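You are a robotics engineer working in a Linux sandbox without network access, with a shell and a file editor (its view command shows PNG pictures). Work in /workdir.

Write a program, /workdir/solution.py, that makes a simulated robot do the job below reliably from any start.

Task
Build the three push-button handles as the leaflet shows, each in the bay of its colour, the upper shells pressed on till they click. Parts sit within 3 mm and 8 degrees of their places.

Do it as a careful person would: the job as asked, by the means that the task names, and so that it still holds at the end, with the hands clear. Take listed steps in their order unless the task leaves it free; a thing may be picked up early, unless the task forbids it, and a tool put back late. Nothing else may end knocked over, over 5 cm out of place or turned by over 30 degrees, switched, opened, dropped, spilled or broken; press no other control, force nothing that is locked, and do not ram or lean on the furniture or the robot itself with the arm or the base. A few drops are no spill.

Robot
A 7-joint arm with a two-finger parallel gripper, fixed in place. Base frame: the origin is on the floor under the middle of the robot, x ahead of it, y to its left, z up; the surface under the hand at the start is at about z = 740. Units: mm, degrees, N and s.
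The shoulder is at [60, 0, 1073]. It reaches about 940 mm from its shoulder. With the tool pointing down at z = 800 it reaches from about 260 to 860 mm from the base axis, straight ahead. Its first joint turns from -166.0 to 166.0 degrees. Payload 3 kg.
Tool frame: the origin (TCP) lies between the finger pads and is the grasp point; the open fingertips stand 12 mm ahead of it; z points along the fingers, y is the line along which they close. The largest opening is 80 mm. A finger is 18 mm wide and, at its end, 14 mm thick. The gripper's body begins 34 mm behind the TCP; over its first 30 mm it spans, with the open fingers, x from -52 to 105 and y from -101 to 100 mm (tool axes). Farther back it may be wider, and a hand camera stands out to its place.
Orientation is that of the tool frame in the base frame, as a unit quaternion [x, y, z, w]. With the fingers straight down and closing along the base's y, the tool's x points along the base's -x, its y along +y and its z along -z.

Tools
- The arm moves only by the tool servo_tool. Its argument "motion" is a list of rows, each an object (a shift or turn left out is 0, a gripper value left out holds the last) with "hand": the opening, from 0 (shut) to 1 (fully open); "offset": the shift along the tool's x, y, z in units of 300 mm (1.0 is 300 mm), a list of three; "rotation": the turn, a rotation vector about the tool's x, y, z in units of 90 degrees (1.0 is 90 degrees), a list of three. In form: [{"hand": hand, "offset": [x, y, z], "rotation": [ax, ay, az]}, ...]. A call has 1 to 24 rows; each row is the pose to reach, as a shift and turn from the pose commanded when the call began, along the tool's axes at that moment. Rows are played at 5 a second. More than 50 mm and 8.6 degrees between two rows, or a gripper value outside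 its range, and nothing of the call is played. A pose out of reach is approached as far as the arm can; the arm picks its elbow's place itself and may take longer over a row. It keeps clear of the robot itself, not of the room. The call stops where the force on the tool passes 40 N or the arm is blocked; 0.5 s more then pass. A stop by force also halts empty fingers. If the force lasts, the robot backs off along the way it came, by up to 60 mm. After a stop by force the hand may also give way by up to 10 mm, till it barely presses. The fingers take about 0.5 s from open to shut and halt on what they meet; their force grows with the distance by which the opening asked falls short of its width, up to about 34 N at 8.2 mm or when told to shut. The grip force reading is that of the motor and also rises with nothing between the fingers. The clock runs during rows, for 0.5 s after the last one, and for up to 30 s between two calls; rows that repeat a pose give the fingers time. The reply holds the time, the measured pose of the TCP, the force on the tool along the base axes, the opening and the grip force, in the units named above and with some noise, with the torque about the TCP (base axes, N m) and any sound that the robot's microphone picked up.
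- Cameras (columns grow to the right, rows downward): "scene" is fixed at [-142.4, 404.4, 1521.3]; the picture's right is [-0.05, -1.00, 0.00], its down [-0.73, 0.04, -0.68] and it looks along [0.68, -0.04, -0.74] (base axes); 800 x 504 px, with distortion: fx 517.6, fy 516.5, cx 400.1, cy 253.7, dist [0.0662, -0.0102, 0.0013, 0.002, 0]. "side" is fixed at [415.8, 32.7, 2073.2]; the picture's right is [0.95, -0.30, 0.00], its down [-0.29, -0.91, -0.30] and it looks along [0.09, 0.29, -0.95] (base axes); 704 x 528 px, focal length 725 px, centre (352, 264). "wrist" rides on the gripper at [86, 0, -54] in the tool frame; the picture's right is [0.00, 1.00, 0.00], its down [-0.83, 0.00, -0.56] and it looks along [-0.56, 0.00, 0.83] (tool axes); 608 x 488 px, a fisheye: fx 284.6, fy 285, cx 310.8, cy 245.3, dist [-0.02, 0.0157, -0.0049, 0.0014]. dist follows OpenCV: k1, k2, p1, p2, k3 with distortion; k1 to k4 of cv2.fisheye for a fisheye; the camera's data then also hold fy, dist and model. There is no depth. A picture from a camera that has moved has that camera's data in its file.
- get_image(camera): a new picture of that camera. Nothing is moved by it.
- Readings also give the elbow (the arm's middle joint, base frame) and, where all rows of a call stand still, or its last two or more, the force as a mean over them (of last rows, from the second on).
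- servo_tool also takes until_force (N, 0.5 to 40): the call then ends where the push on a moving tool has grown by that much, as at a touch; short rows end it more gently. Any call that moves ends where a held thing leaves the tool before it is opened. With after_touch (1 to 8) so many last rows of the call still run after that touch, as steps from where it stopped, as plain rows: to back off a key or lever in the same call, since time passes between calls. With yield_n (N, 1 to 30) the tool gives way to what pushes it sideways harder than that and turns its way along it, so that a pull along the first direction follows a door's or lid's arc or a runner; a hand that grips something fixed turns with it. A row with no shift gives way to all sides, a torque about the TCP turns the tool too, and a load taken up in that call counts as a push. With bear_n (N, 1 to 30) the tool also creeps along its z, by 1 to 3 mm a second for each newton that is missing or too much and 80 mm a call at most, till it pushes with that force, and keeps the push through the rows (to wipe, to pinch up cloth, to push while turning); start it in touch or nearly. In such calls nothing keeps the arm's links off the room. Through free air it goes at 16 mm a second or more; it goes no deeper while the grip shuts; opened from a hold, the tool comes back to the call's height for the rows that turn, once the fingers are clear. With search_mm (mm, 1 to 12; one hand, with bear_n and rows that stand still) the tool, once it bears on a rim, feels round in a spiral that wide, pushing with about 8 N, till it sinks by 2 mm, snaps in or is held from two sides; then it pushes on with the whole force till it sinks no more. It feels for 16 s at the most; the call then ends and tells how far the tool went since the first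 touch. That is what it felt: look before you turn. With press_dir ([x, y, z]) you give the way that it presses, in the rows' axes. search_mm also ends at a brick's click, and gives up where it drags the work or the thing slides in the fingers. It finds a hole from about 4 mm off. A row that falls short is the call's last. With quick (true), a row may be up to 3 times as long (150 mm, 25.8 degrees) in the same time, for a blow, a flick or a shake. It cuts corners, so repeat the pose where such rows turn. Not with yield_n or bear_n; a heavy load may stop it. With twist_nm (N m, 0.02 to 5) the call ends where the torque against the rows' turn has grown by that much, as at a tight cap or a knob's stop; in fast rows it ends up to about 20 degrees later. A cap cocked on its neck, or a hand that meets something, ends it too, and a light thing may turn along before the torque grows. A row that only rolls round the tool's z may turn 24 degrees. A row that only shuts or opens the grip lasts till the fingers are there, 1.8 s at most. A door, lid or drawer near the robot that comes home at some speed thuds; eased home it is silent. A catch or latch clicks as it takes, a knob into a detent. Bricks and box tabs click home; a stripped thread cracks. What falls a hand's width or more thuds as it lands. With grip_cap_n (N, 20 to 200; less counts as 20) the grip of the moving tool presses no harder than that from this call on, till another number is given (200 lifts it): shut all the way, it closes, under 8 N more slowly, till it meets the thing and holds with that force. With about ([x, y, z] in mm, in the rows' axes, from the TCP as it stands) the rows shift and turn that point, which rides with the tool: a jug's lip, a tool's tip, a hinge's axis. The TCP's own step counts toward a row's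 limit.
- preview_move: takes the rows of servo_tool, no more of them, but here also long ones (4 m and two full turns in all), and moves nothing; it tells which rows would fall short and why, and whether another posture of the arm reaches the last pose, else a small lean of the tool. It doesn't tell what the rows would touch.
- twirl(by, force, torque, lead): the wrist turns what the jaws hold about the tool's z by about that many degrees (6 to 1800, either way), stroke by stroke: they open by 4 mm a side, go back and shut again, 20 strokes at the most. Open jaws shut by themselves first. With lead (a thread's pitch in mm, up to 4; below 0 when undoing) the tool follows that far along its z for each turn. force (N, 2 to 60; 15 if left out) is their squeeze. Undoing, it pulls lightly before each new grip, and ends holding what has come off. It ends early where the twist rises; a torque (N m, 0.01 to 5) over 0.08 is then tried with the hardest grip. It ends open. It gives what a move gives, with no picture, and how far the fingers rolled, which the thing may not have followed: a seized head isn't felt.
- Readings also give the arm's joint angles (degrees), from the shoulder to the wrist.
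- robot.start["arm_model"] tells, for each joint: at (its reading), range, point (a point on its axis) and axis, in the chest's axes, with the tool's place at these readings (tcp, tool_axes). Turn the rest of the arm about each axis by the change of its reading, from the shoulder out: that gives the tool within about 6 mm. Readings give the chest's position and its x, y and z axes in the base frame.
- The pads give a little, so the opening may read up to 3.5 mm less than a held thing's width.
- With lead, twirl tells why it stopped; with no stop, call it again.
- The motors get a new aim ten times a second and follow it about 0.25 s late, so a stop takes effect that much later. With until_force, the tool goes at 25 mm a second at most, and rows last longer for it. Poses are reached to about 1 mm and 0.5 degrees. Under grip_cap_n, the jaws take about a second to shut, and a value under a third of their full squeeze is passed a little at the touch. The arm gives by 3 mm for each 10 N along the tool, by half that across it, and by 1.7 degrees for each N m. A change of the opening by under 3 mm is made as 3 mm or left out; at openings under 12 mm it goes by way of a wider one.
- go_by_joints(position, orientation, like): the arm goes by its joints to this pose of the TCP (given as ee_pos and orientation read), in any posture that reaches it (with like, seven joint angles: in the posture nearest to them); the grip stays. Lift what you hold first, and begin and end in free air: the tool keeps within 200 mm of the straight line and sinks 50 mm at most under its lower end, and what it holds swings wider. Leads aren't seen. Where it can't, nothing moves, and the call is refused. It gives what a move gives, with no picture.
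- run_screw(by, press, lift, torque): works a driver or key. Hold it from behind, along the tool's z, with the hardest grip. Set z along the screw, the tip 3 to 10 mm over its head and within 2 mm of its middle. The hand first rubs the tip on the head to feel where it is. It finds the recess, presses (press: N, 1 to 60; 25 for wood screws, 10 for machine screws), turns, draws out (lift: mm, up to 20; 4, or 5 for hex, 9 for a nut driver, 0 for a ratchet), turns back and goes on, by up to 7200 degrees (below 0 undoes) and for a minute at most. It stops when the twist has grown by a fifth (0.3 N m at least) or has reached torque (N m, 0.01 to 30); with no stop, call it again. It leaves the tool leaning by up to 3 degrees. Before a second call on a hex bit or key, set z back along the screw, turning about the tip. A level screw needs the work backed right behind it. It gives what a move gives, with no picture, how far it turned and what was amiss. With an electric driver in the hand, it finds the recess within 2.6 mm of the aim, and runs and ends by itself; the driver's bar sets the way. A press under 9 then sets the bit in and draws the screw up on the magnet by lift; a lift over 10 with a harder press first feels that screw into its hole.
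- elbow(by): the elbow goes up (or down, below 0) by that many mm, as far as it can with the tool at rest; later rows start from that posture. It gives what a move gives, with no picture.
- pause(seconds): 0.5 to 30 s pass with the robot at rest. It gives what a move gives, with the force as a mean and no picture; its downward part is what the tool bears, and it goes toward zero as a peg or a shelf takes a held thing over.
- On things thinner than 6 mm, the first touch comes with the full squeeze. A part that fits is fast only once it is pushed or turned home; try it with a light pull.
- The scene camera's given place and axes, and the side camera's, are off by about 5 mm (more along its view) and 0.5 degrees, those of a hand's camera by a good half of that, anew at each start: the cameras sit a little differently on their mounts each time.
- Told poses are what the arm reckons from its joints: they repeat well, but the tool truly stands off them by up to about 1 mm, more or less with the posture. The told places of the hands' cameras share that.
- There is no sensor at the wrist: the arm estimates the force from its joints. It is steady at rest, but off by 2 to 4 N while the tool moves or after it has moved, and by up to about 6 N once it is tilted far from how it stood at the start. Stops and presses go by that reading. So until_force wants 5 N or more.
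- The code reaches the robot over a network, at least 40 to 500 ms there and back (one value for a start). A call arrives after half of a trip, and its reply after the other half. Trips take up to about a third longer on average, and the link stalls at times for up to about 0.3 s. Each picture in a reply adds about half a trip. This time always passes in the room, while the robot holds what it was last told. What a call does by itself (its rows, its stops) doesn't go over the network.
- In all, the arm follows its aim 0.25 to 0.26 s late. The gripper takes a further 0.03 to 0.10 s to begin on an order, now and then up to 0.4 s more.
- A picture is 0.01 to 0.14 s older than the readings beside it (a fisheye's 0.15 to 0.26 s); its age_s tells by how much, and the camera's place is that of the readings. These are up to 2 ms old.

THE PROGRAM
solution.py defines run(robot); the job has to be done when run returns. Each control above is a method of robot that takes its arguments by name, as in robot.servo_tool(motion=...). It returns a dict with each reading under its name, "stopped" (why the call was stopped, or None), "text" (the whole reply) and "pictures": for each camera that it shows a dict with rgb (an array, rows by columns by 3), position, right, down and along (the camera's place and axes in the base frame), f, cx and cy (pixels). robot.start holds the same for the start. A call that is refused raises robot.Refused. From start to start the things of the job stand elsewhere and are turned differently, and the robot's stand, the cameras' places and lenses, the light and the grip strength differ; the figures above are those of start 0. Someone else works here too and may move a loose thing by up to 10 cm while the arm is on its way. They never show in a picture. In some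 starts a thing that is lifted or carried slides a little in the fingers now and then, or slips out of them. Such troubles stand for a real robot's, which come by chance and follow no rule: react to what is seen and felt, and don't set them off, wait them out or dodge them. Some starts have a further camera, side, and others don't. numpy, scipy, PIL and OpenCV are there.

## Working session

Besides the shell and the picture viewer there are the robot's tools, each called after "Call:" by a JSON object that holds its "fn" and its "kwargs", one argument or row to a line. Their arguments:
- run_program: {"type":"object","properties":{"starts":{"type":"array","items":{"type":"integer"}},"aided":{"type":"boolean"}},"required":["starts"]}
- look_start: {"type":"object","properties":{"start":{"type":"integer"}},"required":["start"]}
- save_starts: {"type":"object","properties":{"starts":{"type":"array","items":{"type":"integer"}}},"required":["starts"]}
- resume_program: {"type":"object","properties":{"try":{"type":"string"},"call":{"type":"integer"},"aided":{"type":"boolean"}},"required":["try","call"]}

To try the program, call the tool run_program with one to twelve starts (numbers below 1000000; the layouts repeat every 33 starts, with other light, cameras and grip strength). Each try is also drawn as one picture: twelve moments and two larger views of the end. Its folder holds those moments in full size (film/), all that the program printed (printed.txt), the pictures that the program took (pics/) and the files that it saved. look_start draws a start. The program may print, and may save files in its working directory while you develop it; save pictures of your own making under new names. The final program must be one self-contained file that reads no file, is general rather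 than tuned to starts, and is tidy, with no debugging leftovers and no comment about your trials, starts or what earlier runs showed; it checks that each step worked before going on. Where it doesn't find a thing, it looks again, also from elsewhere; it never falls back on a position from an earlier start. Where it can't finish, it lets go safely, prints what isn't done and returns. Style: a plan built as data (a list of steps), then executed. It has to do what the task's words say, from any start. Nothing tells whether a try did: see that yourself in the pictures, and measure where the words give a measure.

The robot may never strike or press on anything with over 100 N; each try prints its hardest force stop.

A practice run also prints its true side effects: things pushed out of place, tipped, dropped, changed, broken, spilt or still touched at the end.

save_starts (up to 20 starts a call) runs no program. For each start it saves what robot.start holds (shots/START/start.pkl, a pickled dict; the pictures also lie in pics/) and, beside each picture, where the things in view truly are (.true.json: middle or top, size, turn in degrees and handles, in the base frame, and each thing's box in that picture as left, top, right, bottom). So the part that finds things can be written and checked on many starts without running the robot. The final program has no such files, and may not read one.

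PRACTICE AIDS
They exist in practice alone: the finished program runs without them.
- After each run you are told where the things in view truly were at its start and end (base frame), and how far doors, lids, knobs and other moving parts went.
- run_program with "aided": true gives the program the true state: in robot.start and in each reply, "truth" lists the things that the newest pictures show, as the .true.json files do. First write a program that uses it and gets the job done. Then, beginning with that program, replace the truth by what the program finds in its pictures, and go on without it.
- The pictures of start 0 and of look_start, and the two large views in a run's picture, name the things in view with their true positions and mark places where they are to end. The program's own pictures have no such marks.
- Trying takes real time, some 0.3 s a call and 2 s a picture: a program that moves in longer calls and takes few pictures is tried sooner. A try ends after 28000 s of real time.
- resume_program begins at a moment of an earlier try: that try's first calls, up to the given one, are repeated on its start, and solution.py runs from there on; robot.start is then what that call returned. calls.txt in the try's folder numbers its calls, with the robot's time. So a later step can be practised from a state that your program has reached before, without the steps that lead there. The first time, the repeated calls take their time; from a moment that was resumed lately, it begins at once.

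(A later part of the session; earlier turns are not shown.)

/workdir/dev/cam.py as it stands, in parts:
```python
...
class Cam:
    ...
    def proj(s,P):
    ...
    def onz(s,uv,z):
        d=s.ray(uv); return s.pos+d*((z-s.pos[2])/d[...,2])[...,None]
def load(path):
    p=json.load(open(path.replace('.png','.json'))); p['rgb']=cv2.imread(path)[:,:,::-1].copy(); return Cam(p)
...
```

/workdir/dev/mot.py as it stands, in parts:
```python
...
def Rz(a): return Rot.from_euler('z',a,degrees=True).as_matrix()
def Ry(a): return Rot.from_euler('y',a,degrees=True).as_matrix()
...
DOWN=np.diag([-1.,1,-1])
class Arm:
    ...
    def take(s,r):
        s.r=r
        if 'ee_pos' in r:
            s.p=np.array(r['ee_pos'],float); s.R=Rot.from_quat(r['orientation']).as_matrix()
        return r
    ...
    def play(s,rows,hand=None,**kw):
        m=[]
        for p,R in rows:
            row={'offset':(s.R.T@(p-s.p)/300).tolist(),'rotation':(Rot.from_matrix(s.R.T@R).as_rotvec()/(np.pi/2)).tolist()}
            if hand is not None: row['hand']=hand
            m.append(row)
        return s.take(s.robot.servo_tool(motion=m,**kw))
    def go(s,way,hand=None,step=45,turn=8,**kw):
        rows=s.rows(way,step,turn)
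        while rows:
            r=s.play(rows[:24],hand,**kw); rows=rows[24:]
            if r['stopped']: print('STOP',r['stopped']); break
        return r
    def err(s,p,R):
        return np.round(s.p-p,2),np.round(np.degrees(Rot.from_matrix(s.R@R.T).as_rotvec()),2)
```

View /workdir/v/a.png

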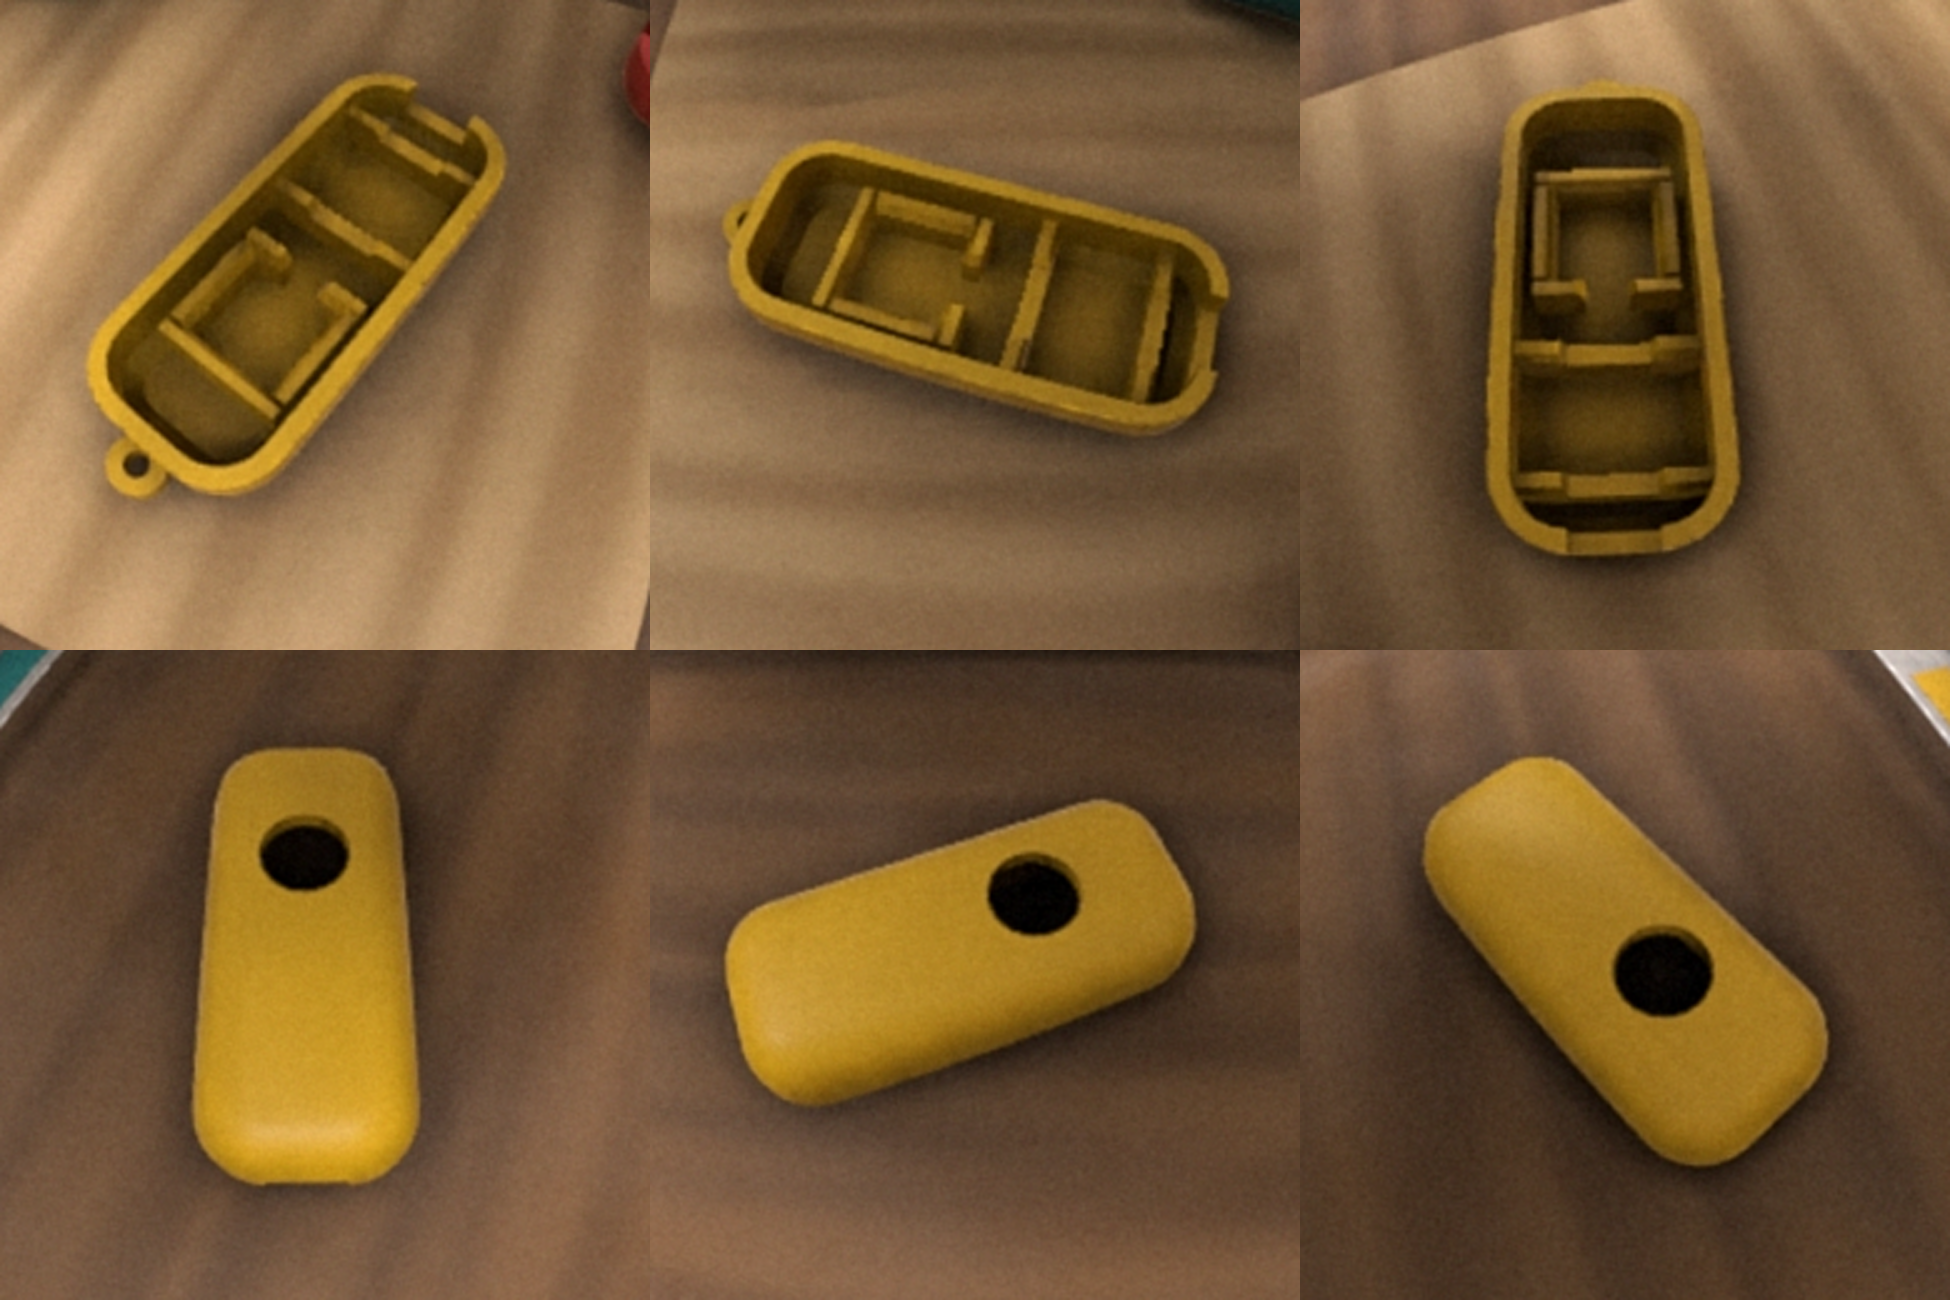

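View /workdir/v/b.png

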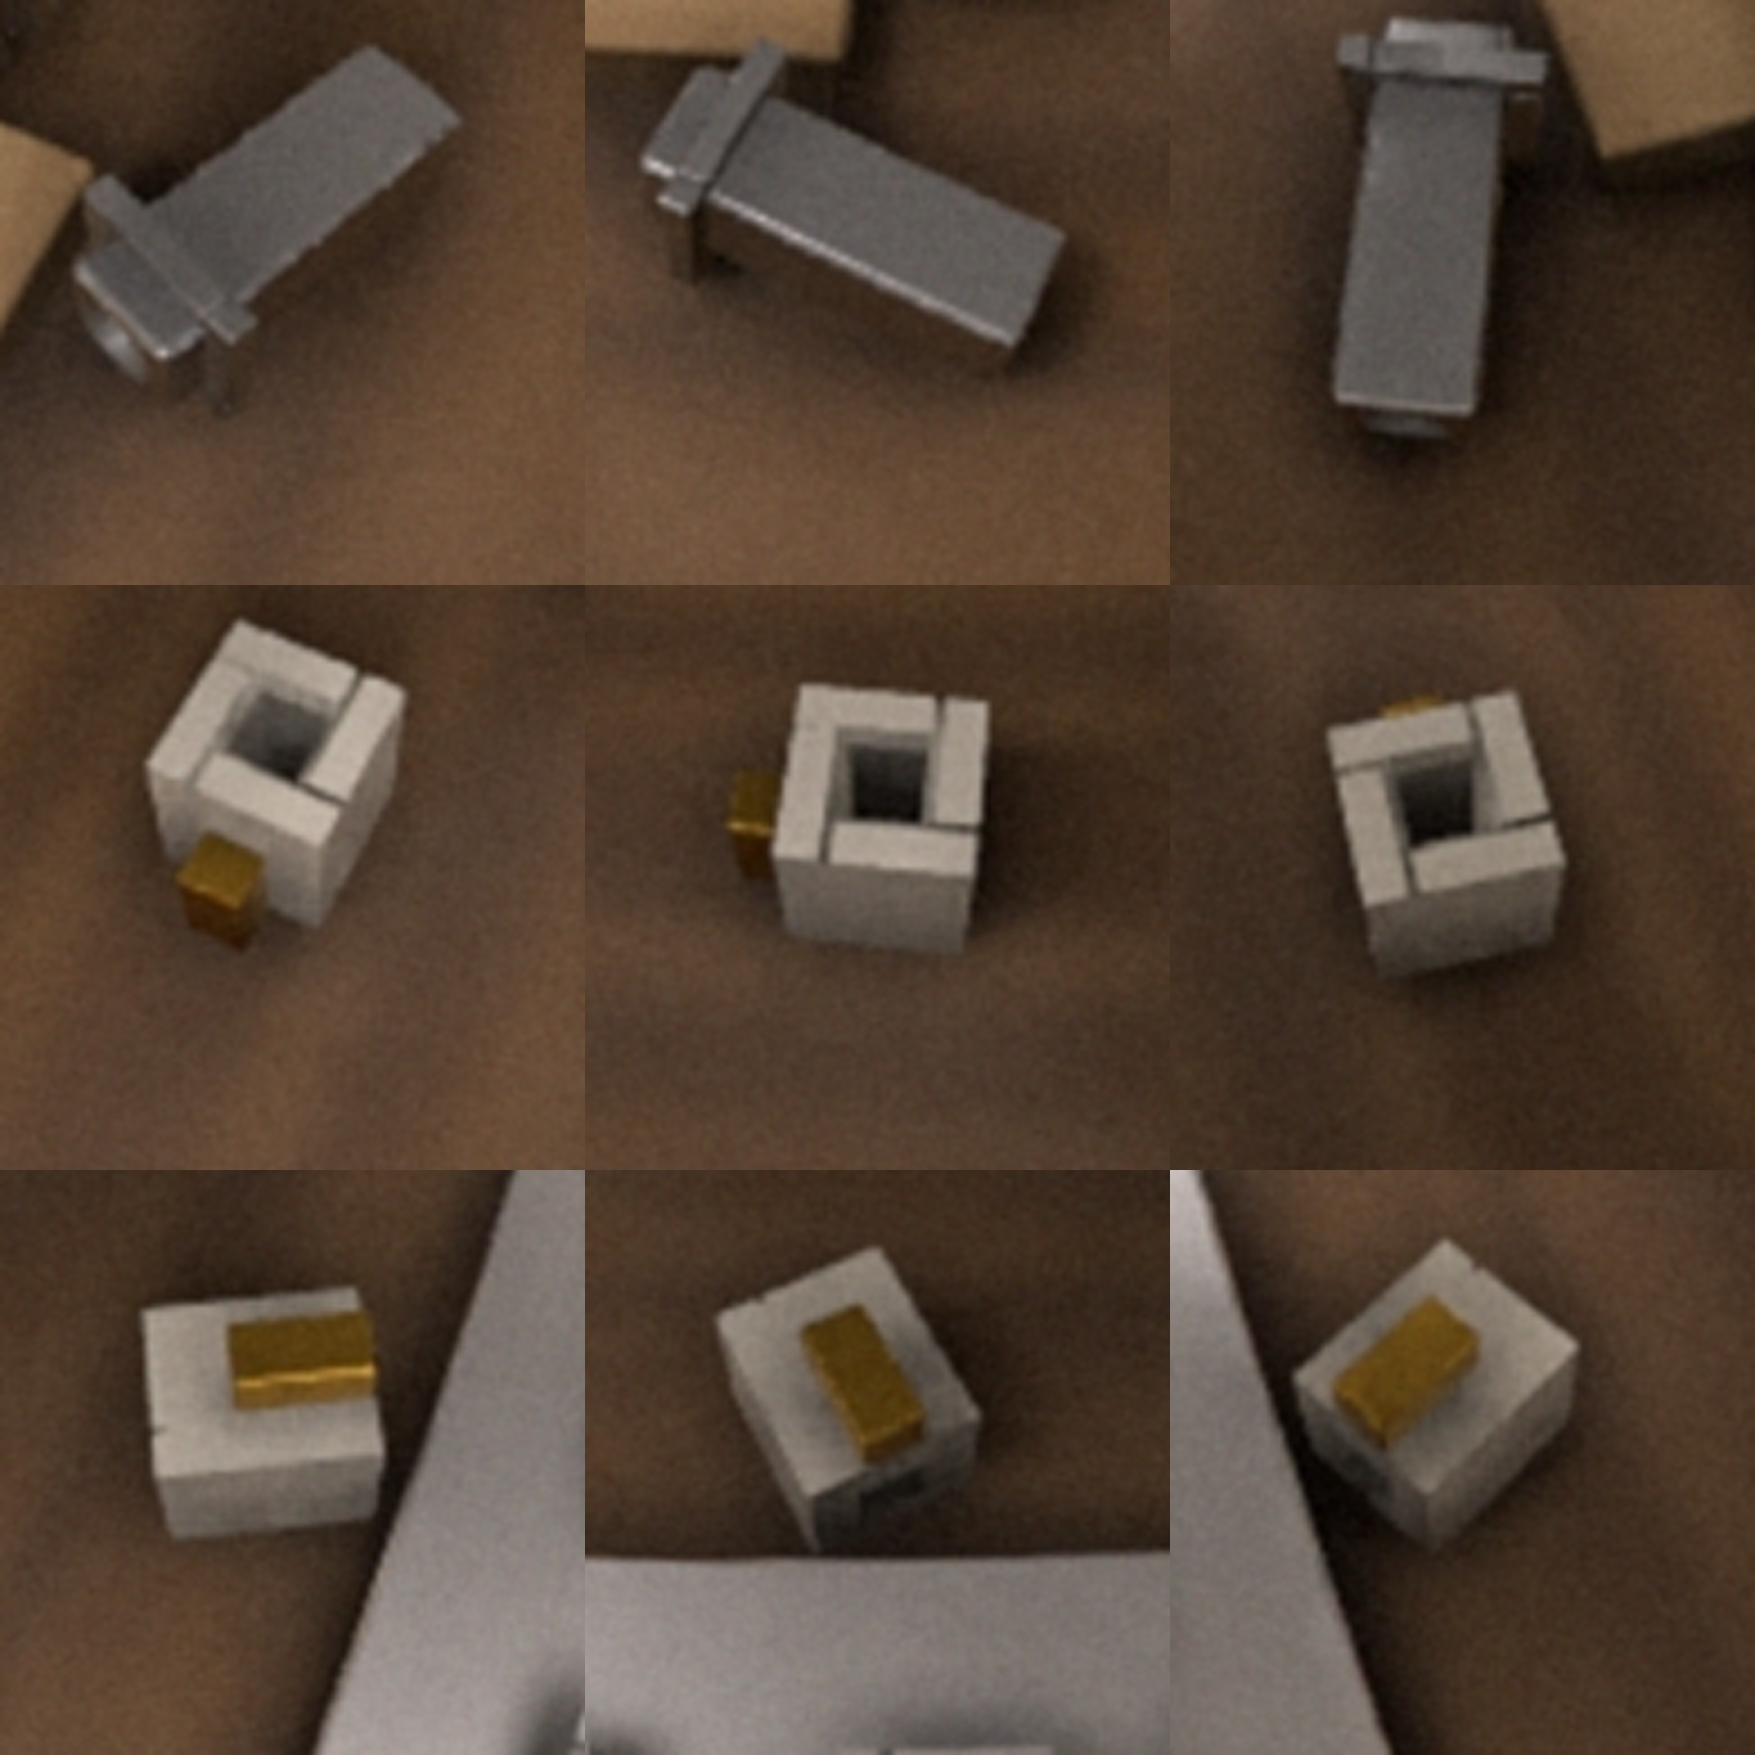

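View /workdir/v/c.png

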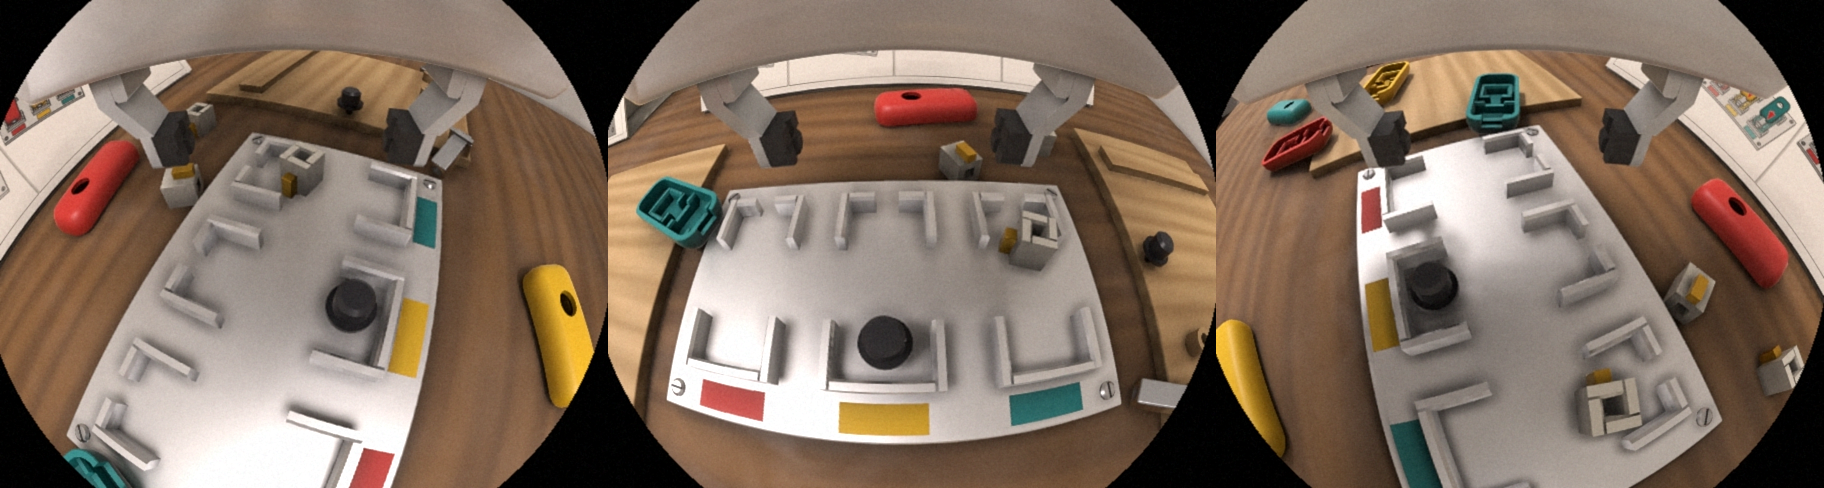

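```bash
cd /workdir && cat > dev/truth.py <<'EOF'
import json,glob,numpy as np
NAMES=('lower shell','upper shell','shaft socket','white catch','push button')
def truth(s):
    th={}
    for f in glob.glob(f'/workdir/shots/{s%33}/pics/*.true.json')+glob.glob(f'/workdir/shots/{s%33+33}/pics/*.true.json'):
        for t in json.load(open(f))['things']:
            t.pop('box',0); th[(t['name'],tuple(t['centre']))]=t
    return list(th.values())
def parts(s): return [t for t in truth(s) if t['name'].endswith(NAMES)]
EOF
python3 -c "
import sys; sys.path.insert(0,'dev')
from truth import *
for s in range(33):
    T=parts(s)
    far=[(t['name'].split()[-2][:3]+t['name'].split()[-1][:3],int(np.hypot(t['centre'][0]-60,t['centre'][1])),t['tilt']) for t in T]
    print(s,len(T),[f for f in far if f[1]>785], [(t['name'],t['centre'],t['size'],t['yaw']) for t in truth(s) if not t['name'].endswith(NAMES)])
"
```

```text
0 15 [('pusbut', 803, 0), ('shasoc', 826, 6), ('uppshe', 797, 21)] [('button board', [665.0, 325.0, 749.0], [160.0, 220.0, 19.0], -45.0)]
1 15 [('whicat', 793, 0), ('shasoc', 819, 6)] [('shell board', [338.0, 532.0, 744.0], [170.0, 220.0, 9.0], -22.0), ('button board', [685.0, 270.0, 749.0], [160.0, 220.0, 19.0], -43.0)]
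2 15 [('lowshe', 805, 37), ('shasoc', 807, 6), ('shasoc', 829, 6), ('pusbut', 848, 0)] [('button board', [708.0, 273.0, 749.0], [160.0, 220.0, 19.0], -45.0), ('silver top cap', [226.0, 672.0, 763.0], [32.0, 32.0, 8.0], -45.0)]
3 15 [('shasoc', 849, 6), ('lowshe', 793, 0), ('shasoc', 884, 6)] [('silver top cap', [262.0, 636.0, 763.0], [32.0, 32.0, 8.0], -45.0), ('shell board', [393.0, 538.0, 744.0], [170.0, 220.0, 9.0], -36.0)]
4 15 [] [('silver top cap', [585.0, 265.0, 763.0], [32.0, 32.0, 8.0], -90.0)]
5 16 [] [('shell board', [620.0, 203.0, 744.0], [170.0, 220.0, 9.0], -94.0), ('silver top cap', [585.0, 365.0, 763.0], [32.0, 32.0, 8.0], -90.0)]
6 15 [('uppshe', 830, 0)] [('shell board', [626.0, 143.0, 744.0], [170.0, 220.0, 9.0], -89.0)]
7 15 [('whicat', 882, 0), ('uppshe', 823, 0), ('uppshe', 835, 0)] []
8 15 [('whicat', 787, 0), ('pusbut', 800, 0), ('uppshe', 812, 21)] []
9 15 [('shasoc', 809, 6), ('pusbut', 819, 0)] [('button board', [670.0, 275.0, 749.0], [160.0, 220.0, 19.0], -40.0)]
10 15 [('pusbut', 790, 0), ('pusbut', 842, 0), ('uppshe', 813, 0)] [('silver top cap', [585.0, 265.0, 763.0], [32.0, 32.0, 8.0], -90.0)]
11 15 [('pusbut', 831, 0)] []
12 15 [] [('button board', [664.0, -177.0, 749.0], [160.0, 220.0, 19.0], -90.0)]
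13 15 [] [('silver top cap', [585.0, 315.0, 763.0], [32.0, 32.0, 8.0], -90.0)]
14 15 [('whicat', 851, 0), ('pusbut', 792, 0)] [('shell board', [649.0, 110.0, 744.0], [170.0, 220.0, 9.0], -89.0)]
15 15 [('shasoc', 819, 6)] [('shell board', [327.0, 510.0, 744.0], [170.0, 220.0, 9.0], -14.0)]
16 15 [('uppshe', 794, 0)] [('button board', [647.0, -289.0, 749.0], [160.0, 220.0, 19.0], -88.0)]
17 15 [('pusbut', 842, 0)] [('button board', [700.0, 290.0, 749.0], [160.0, 220.0, 19.0], -45.0)]
18 15 [('whicat', 832, 0), ('pusbut', 847, 0)] []
19 15 [] [('silver top cap', [585.0, 265.0, 763.0], [32.0, 32.0, 8.0], -90.0)]
20 15 [('whicat', 807, 90), ('pusbut', 788, 0), ('pusbut', 829, 0), ('uppshe', 806, 0)] [('button board', [665.0, 325.0, 749.0], [160.0, 220.0, 19.0], -45.0)]
21 15 [] []
22 15 [('whicat', 792, 0), ('pusbut', 837, 0), ('shasoc', 860, 6), ('whicat', 802, 0), ('uppshe', 876, 0)] [('button board', [608.0, 190.0, 749.0], [160.0, 220.0, 19.0], -45.0)]
23 15 [] []
24 15 [] [('silver top cap', [585.0, 315.0, 763.0], [32.0, 32.0, 8.0], -90.0)]
25 15 [('lowshe', 804, 0), ('pusbut', 808, 0)] [('button board', [604.0, -338.0, 749.0], [160.0, 220.0, 19.0], -95.0)]
26 15 [('shasoc', 786, 0), ('whicat', 867, 0), ('shasoc', 822, 24), ('uppshe', 788, 0), ('uppshe', 862, 6)] [('button board', [735.0, 262.0, 749.0], [160.0, 220.0, 19.0], -44.0)]
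27 15 [('lowshe', 794, 0)] [('shell board', [650.0, 90.0, 744.0], [170.0, 220.0, 9.0], -90.0)]
28 15 [] [('button board', [629.0, -281.0, 749.0], [160.0, 220.0, 19.0], -86.0)]
29 15 [('whicat', 825, 0), ('pusbut', 837, 0), ('shasoc', 805, 6)] [('silver top cap', [-265.0, 585.0, 763.0], [32.0, 32.0, 8.0], 0.0)]
30 15 [('lowshe', 789, 0)] [('button board', [650.0, -240.0, 749.0], [160.0, 220.0, 19.0], -90.0)]
31 15 [] [('silver top cap', [585.0, 315.0, 763.0], [32.0, 32.0, 8.0], -90.0)]
32 15 [('whicat', 865, 0)] [('button board', [647.0, -239.0, 749.0], [160.0, 220.0, 19.0], -105.0)]
```

```bash
cd /workdir && cat > dev/orth.py <<'EOF'
import sys; sys.path.insert(0,'/workdir/dev')
from cam import *
from truth import *
ims=[]
for s in [3,7,22,26,29,32,14,2,20,10,18,6]:
    c=load(f'shots/{s}/pics/000_side.png')
    T=parts(s); m=np.mean([t['centre'] for t in T],0)
    ang={3:45,7:45,22:45,26:45,29:90,2:45,20:45}.get(s,0)
    a=np.radians(ang); f=np.array([np.cos(a),np.sin(a),0]); l=np.array([-np.sin(a),np.cos(a),0])
    v,u=np.mgrid[0:440,0:620]; k=1.6
    o=np.r_[m[:2],745]
    P=o+f*((240-v)*k)[...,None]+l*((310-u)*k)[...,None]
    uv=c.proj(P).astype('f4'); im=cv2.remap(c.rgb[:,:,::-1],uv[...,0],uv[...,1],cv2.INTER_CUBIC)
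    r=np.hypot(P[...,0]-60,P[...,1]); im[abs(r-795)<0.8]=(255,0,0)
    cv2.putText(im,str(s),(10,30),0,1,(0,0,255),2); ims.append(im)
cv2.imwrite('v/a.png',np.vstack([np.hstack(ims[i:i+3]) for i in range(0,12,3)]))
EOF
python3 dev/orth.py
```

```text
(no output)
```

View /workdir/v/a.png

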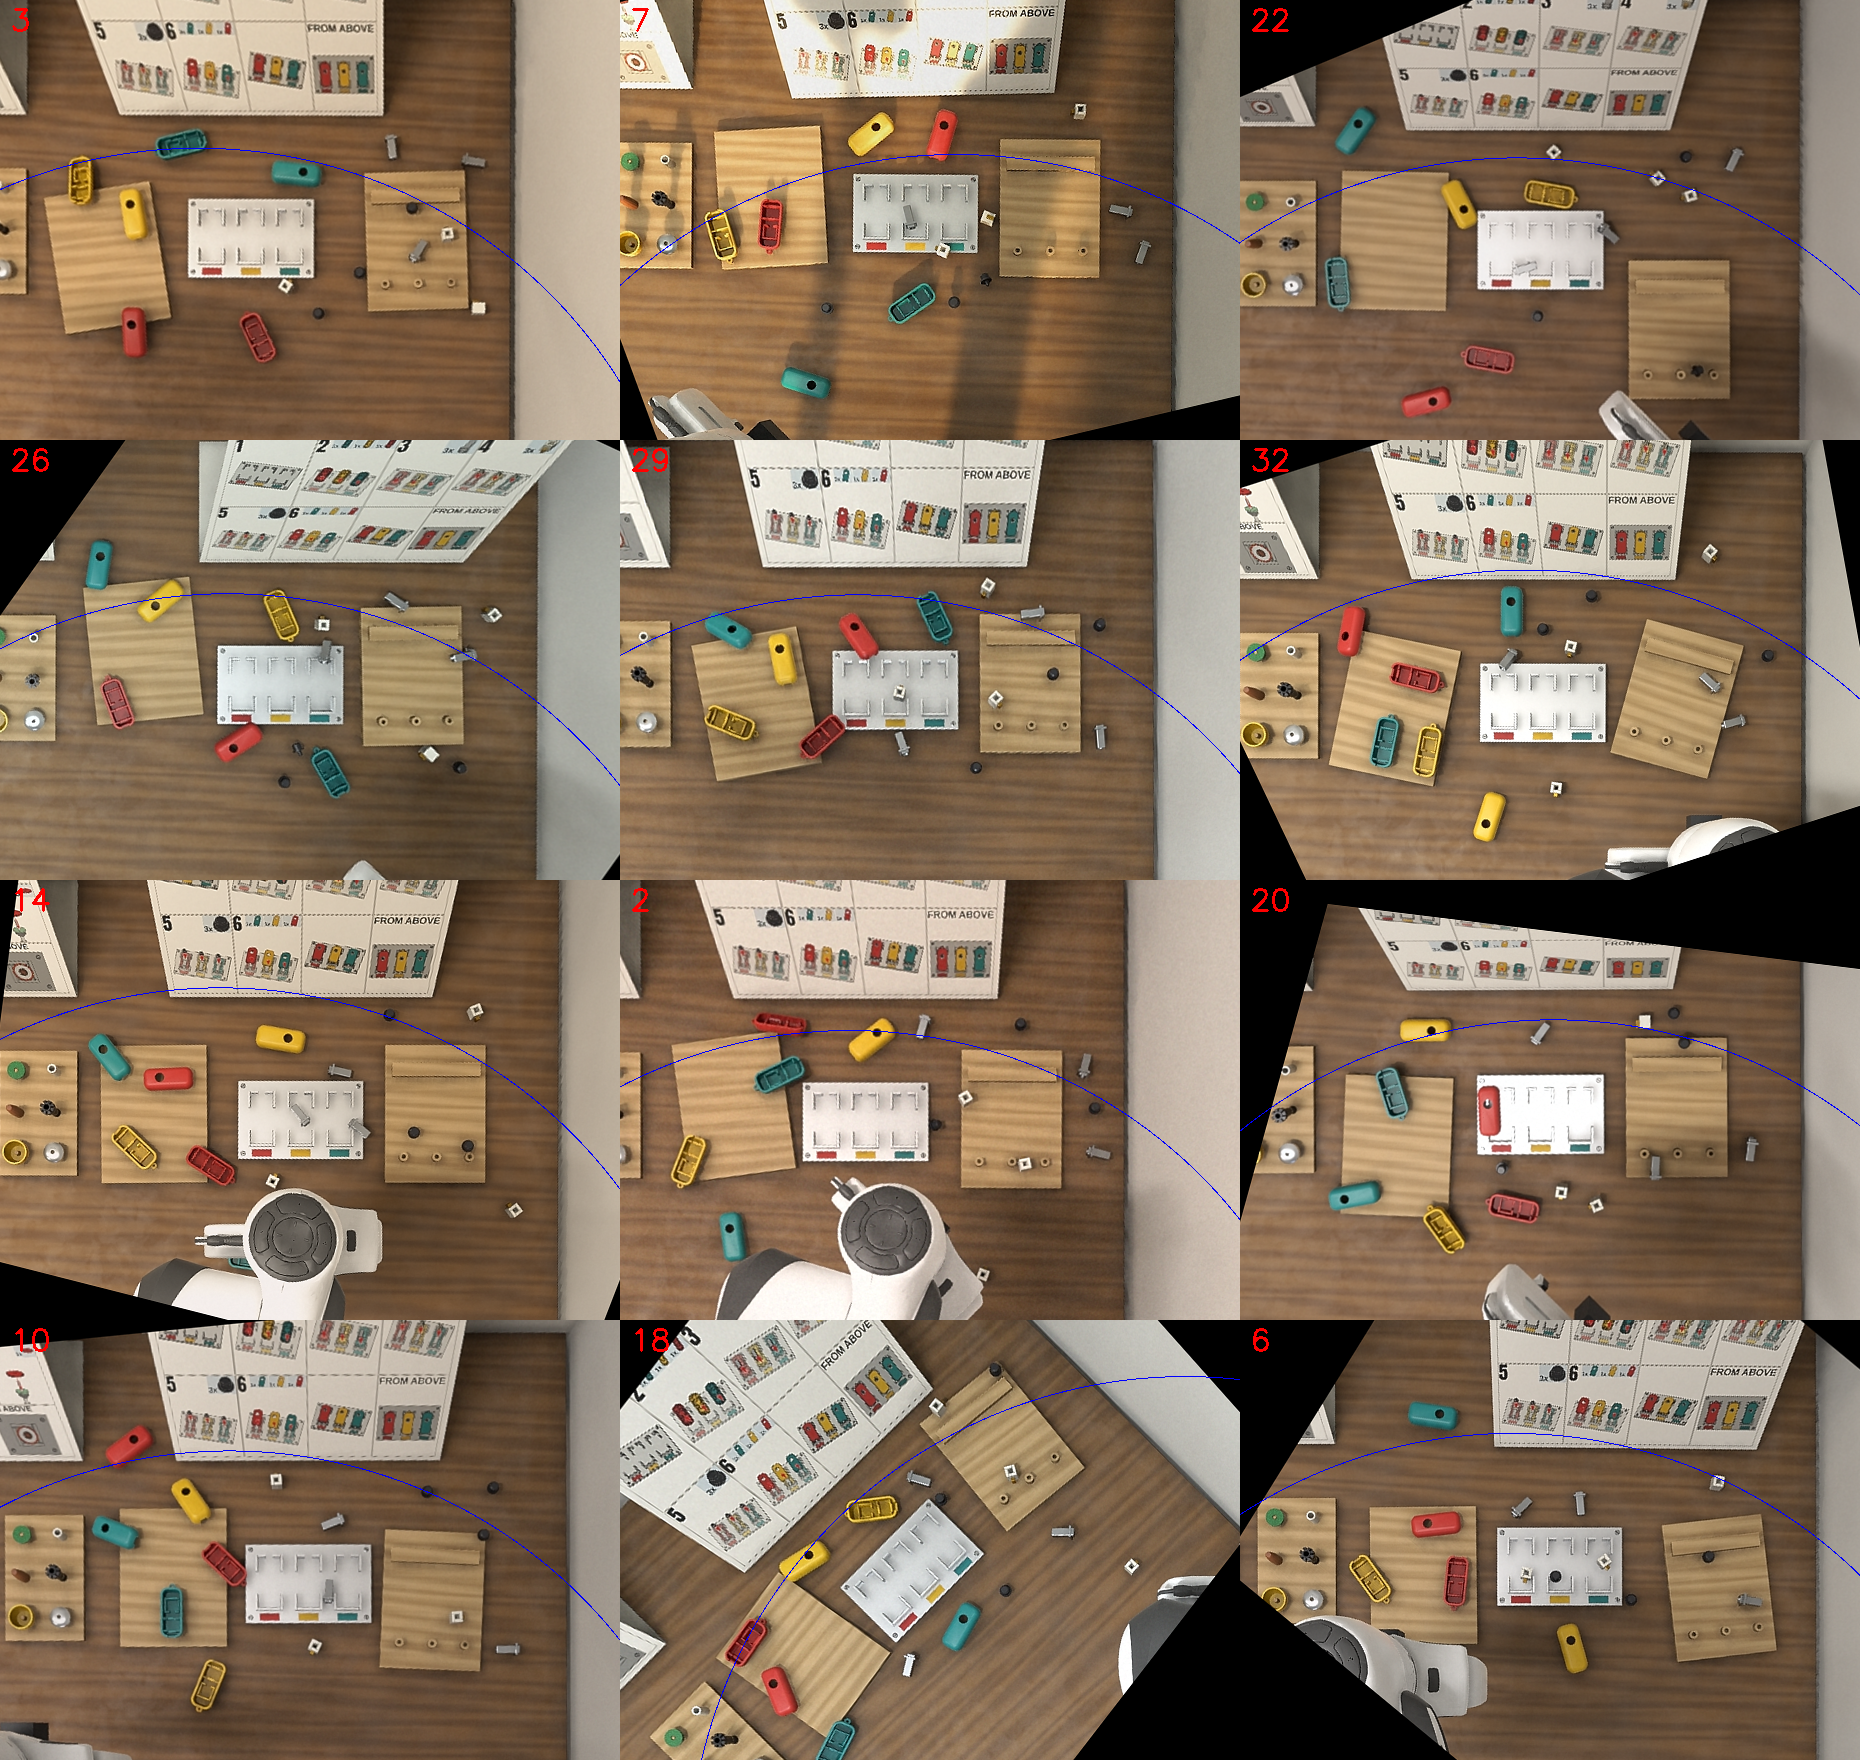

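```bash
cd /workdir && python3 -c "
import sys; sys.path.insert(0,'dev')
from cam import *; from truth import *
b=load('shots/16/pics/000_side.png')
P=b.onz(np.array([(966,706), (1077,717), (1073,784), (957,773)])-[704,528],748); print(P,P.mean(0))
for t in parts(16): print(t)
a=load('shots/16/pics/000_scene.png'); print(a.pos,a.R)
"
```

```text
[[ 710.27630805   36.68203286  748.        ]
 [ 713.20432834 -170.66210822  748.        ]
 [ 586.207419   -177.48198951  748.        ]
 [ 581.8146968    34.24272596  748.        ]] [647.87568805 -69.30483473 748.        ]
{'name': 'red lower shell', 'centre': [474.0, -38.0, 747.0], 'size': [34.0, 85.0, 15.0], 'yaw': -96.0, 'tilt': 0, 'foot_top_z': [740.0, 755.0]}
{'name': 'metal shaft socket', 'centre': [596.0, -383.0, 752.0], 'size': [18.0, 36.0, 18.0], 'yaw': 11.0, 'tilt': 14, 'foot_top_z': [739.0, 765.0]}
{'name': 'white catch', 'centre': [419.0, -371.0, 749.0], 'size': [16.0, 22.0, 19.0], 'yaw': 161.0, 'tilt': 0, 'foot_top_z': [740.0, 759.0]}
{'name': 'black push button', 'centre': [508.0, 92.0, 750.0], 'size': [19.0, 19.0, 20.0], 'yaw': -164.0, 'tilt': 0, 'foot_top_z': [740.0, 760.0]}
{'name': 'yellow lower shell', 'centre': [562.0, 238.0, 751.0], 'size': [34.0, 85.0, 15.0], 'yaw': -90.0, 'tilt': 24, 'foot_top_z': [738.0, 765.0]}
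{'name': 'metal shaft socket', 'centre': [479.0, -296.0, 748.0], 'size': [18.0, 36.0, 18.0], 'yaw': 98.0, 'tilt': 6, 'foot_top_z': [737.0, 759.0]}
{'name': 'white catch', 'centre': [682.0, -450.0, 749.0], 'size': [16.0, 22.0, 19.0], 'yaw': -54.0, 'tilt': 0, 'foot_top_z': [740.0, 759.0]}
{'name': 'black push button', 'centre': [544.0, -187.0, 749.0], 'size': [19.0, 19.0, 20.0], 'yaw': 135.0, 'tilt': 107, 'foot_top_z': [735.0, 763.0]}
{'name': 'teal lower shell', 'centre': [776.0, 82.0, 753.0], 'size': [34.0, 85.0, 15.0], 'yaw': 147.0, 'tilt': 12, 'foot_top_z': [738.0, 768.0]}
{'name': 'metal shaft socket', 'centre': [736.0, -113.0, 748.0], 'size': [18.0, 36.0, 18.0], 'yaw': -150.0, 'tilt': 6, 'foot_top_z': [737.0, 759.0]}
{'name': 'white catch', 'centre': [525.0, -164.0, 749.0], 'size': [16.0, 22.0, 19.0], 'yaw': -151.0, 'tilt': 0, 'foot_top_z': [740.0, 759.0]}
{'name': 'black push button', 'centre': [557.0, -117.0, 750.0], 'size': [19.0, 19.0, 20.0], 'yaw': 128.0, 'tilt': 0, 'foot_top_z': [740.0, 760.0]}
{'name': 'red upper shell', 'centre': [827.0, 209.0, 749.0], 'size': [34.0, 78.0, 18.0], 'yaw': -13.0, 'tilt': 0, 'foot_top_z': [740.0, 758.0]}
{'name': 'yellow upper shell', 'centre': [758.0, -30.0, 749.0], 'size': [34.0, 78.0, 18.0], 'yaw': -18.0, 'tilt': 0, 'foot_top_z': [740.0, 758.0]}
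{'name': 'teal upper shell', 'centre': [683.0, 134.0, 758.0], 'size': [34.0, 78.0, 18.0], 'yaw': -20.0, 'tilt': 0, 'foot_top_z': [749.0, 767.0]}
[ 260.   393.8 1644.6] [[-8.25355352e-01 -4.52210005e-01  3.38074924e-01]
 [-5.64613622e-01  6.61064680e-01 -4.94170968e-01]
 [-2.03351285e-05 -5.98748361e-01 -8.00937201e-01]]
```

```bash
cd /workdir && cat > dev/e3.py <<'EOF'
import pickle
def run(robot):
    a=Arm(robot); log=[]
    def snap(tag,cam='wrist'):
        r=robot.get_image(camera=cam); log.append((tag,{k:v for k,v in a.r.items() if k!='pictures'},r['pictures'][cam]))
    def view(tag,c,yaw,tilt,dist,look):
        c=np.array(c,float); R=Rz(yaw)@Ry(-tilt)@DOWN
        d=Rz(yaw)@np.array([np.sin(np.radians(look)),0,-np.cos(np.radians(look))])
        p=c-d*dist-R@np.array([86,0,-54]); p[2]=max(p[2],790)
        a.go([(p,R)]); a.take(robot.pause(seconds=0.5)); snap(tag)
    J=(648,-69,748)
    for yaw in (-90,-45,0,45,90): view('jig',J,yaw,0,190,15)
    for yaw,t in ((90,20),(0,25),(-90,20),(-90,-15),(0,-15)): view('jig',J,yaw,t,200,t+20)
    for y in (-129,-69,-9):
        view('jig',(620,y,748),0,0,105,10); view('jig',(690,y,748),0,20,110,45)
    for yaw in (-100,100): view('jig',J,yaw,20,130,55)
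    for tag,c in [('lower',(474,-38,750)),('button',(508,92,750)),('upper',(683,134,758)),('lying',(544,-187,750)),('socket',(479,-296,748)),('catch',(419,-371,750)),('cups',(575,-289,752))]:
        for yaw,t,d,l in ((-90,0,95,5),(-60,25,115,62),(0,25,115,62),(0,0,95,5),(80,25,115,62)):
            view(tag,c,yaw,t,d,l)
    a.go([((480,-150,900),DOWN)])
    for h in (1,0.75,0.5,0.25,0.0):
        a.play([(a.p,a.R)]*5,hand=h); print(h,a.r['finger_gap'],a.r['gripper_force']); snap('finger')
    rng=np.random.default_rng(0)
    for k in range(14):
        d=rng.normal(size=3)*(0.4 if k<7 else 5); p=a.p.copy(); R=a.R
        a.play([(p+d,R)]); e1=a.err(p+d,R); a.take(robot.pause(seconds=0.5)); print(d.round(2),*e1,*a.err(p+d,R),a.r['wrist_force'])
    a.go([((500,0,1000),DOWN)],hand=1)
    for r,t in [(790,0),(800,0),(820,10),(830,10),(845,20),(855,20),(865,30),(875,30),(875,40),(885,40),(885,50)]:
        p=np.array([60+r,0,755.]); R=Ry(-t)@DOWN
        row={'offset':(a.R.T@(p-a.p)/300).tolist(),'rotation':(Rot.from_matrix(a.R.T@R).as_rotvec()/(np.pi/2)).tolist()}
        q=robot.preview_move(motion=[row]); print(r,t,q)
    sc=robot.start['pictures']['scene']; c=sc['position']+sc['along']*420
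    z=-sc['right']; y=sc['along']
    for y in (sc['along'],sc['down']):
        R=np.c_[np.cross(y,z),y,z]
        try:
            a.take(robot.go_by_joints(position=(c+z*60).tolist(),orientation=Rot.from_matrix(R).as_quat().tolist())); a.take(robot.pause(seconds=0.5)); snap('hand','scene')
        except robot.Refused as e: print(e)
    pickle.dump(log,open('log.pkl','wb'))
EOF
cat dev/mot.py dev/e3.py > solution.py
```

```text
(no output)
```

Call:
{"fn": "run_program", "kwargs": {
  "starts": [16]
}}

```text
start 16: the program ran to its end; ended at 251 s after 216 calls; force stops 0; side effects: none; picture: runs/006_start16/film.png
truly, at the start (base frame, mm): red lower shell middle [474.0, -38.0, 747.0], turned -96.0 degrees; metal shaft socket middle [596.0, -383.0, 752.0], turned 11.0 degrees; white catch middle [419.0, -371.0, 749.0], turned 161.0 degrees; black push button middle [508.0, 92.0, 750.0], turned -164.0 degrees; yellow lower shell middle [562.0, 238.0, 751.0], turned -90.0 degrees; metal shaft socket middle [479.0, -296.0, 748.0], turned 98.0 degrees; white catch middle [682.0, -450.0, 749.0], turned -54.0 degrees; black push button middle [544.0, -187.0, 749.0], turned 135.0 degrees; teal lower shell middle [776.0, 82.0, 753.0], turned 147.0 degrees; metal shaft socket middle [736.0, -113.0, 748.0], turned -150.0 degrees; white catch middle [525.0, -164.0, 749.0], turned -151.0 degrees; black push button middle [557.0, -117.0, 750.0], turned 128.0 degrees; red upper shell middle [827.0, 209.0, 749.0], turned -13.0 degrees; yellow upper shell middle [758.0, -30.0, 749.0], turned -18.0 degrees; teal upper shell middle [683.0, 134.0, 758.0], turned -20.0 degrees; button board middle [647.0, -289.0, 749.0], turned -88.0 degrees
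truly, at the end (base frame, mm): red lower shell middle [474.0, -38.0, 747.0], turned -96.0 degrees; metal shaft socket middle [596.0, -383.0, 752.0], turned 11.0 degrees; white catch middle [419.0, -371.0, 749.0], turned 161.0 degrees; black push button middle [508.0, 92.0, 750.0], turned -164.0 degrees; yellow lower shell middle [562.0, 238.0, 751.0], turned -90.0 degrees; metal shaft socket middle [479.0, -296.0, 748.0], turned 98.0 degrees; white catch middle [682.0, -450.0, 749.0], turned -54.0 degrees; black push button middle [544.0, -187.0, 749.0], turned 135.0 degrees; teal lower shell middle [776.0, 82.0, 753.0], turned 147.0 degrees; metal shaft socket middle [798.0, -111.0, 748.0], turned -148.0 degrees; white catch middle [525.0, -164.0, 749.0], turned -151.0 degrees; black push button middle [557.0, -117.0, 750.0], turned 128.0 degrees; red upper shell middle [827.0, 209.0, 749.0], turned -13.0 degrees; yellow upper shell middle [758.0, -30.0, 749.0], turned -18.0 degrees; teal upper shell middle [683.0, 134.0, 758.0], turned -20.0 degrees
0.05 -0.26] [0. 0. 0.] [-0.05  0.05 -0.26] [0. 0. 0.] [1.8, -0.5, -1.8]
[ 0.04 -0.21  0.14] [-0.04  0.21 -0.14] [0. 0. 0.] [-0.04  0.21 -0.14] [0. 0. 0.] [1.8, -0.5, -1.8]
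[ 0.52  0.38 -0.28] [ 0.38 -0.08  0.28] [0. 0. 0.] [ 0.38 -0.08  0.28] [0. 0. 0.] [0.7, -1.0, -1.2]
[-0.51 -0.25  0.02] [-0.19 -0.25 -0.02] [0. 0. 0.] [-0.19 -0.25 -0.02] [0. 0. 0.] [1.0, -0.8, -0.7]
[-0.93 -0.09 -0.5 ] [ 0.03 -0.31  0.5 ] [0. 0. 0.] [ 0.03 -0.31  0.5 ] [0. 0. 0.] [0.5, -0.6, 0.0]
[-0.29 -0.22 -0.13] [0.29 0.22 0.13] [0. 0. 0.] [0.29 0.22 0.13] [0. 0. 0.] [0.4, -0.6, 0.0]
[ 0.16  0.42 -0.05] [-0.16 -0.42  0.05] [0. 0. 0.] [-0.16 -0.42  0.05] [0. 0. 0.] [0.5, -0.6, 0.0]
[ 6.83 -3.33  1.76] [-0.03  1.03 -0.66] [0. 0. 0.] [-0.03  1.13 -0.76] [0. 0. 0.] [-0.3, -0.5, -1.6]
[ 4.52  0.47 -3.72] [ 0.38 -0.27  0.22] [0. 0. 0.] [ 0.18 -0.77  0.52] [0. 0. 0.] [-1.3, 0.1, -0.8]
[-4.61 -2.29  1.1 ] [-0.49  0.19 -0.3 ] [0. 0. 0.] [-0.29  0.19 -0.3 ] [0. 0. 0.] [1.9, -0.5, 0.0]
[-5.05 -1.05 -0.8 ] [ 0.25 -0.15  0.1 ] [0. 0. 0.] [ 0.45 -0.05 -0.  ] [0. 0. 0.] [0.7, 0.1, -0.3]
[2.7  1.07 1.78] [-0.4  -0.47  0.22] [0. 0. 0.] [-0.4  -0.27  0.02] [0. 0. 0.] [1.3, -0.4, -0.8]
[-3.27 -0.65  3.92] [ 0.57  0.25 -0.22] [0. 0. 0.] [ 0.57  0.15 -0.42] [0. 0. 0.] [1.1, -0.4, -0.8]
[ 7.47 -6.3   7.57] [-0.67  0.3   0.63] [ 0.11 -0.   -0.  ] [-0.67  0.3   0.43] [0. 0. 0.] [-0.3, -0.6, -1.6]
790 0 {'stopped': None, 'text': 'every row is in reach', 'every row is in reach': '', 'pictures': {}}
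800 0 {'stopped': None, 'text': 'every row is in reach', 'every row is in reach': '', 'pictures': {}}
820 10 {'stopped': None, 'text': 'every row is in reach', 'every row is in reach': '', 'pictures': {}}
830 10 {'stopped': None, 'text': 'every row is in reach', 'every row is in reach': '', 'pictures': {}}
845 20 {'stopped': None, 'text': 'every row is in reach', 'every row is in reach': '', 'pictures': {}}
855 20 {'stopped': None, 'text': 'every row is in reach', 'every row is in reach': '', 'pictures': {}}
865 30 {'stopped': None, 'text': 'every row is in reach', 'every row is in reach': '', 'pictures': {}}
875 30 {'stopped': None, 'text': 'every row is in reach', 'every row is in reach': '', 'pictures': {}}
875 40 {'stopped': None, 'text': 'every row is in reach', 'every row is in reach': '', 'pictures': {}}
885 40 {'stopped': None, 'text': 'every row is in reach', 'every row is in reach': '', 'pictures': {}}
885 50 {'stopped': None, 'text': 'every row is in reach', 'every row is in reach': '', 'pictures': {}}
```

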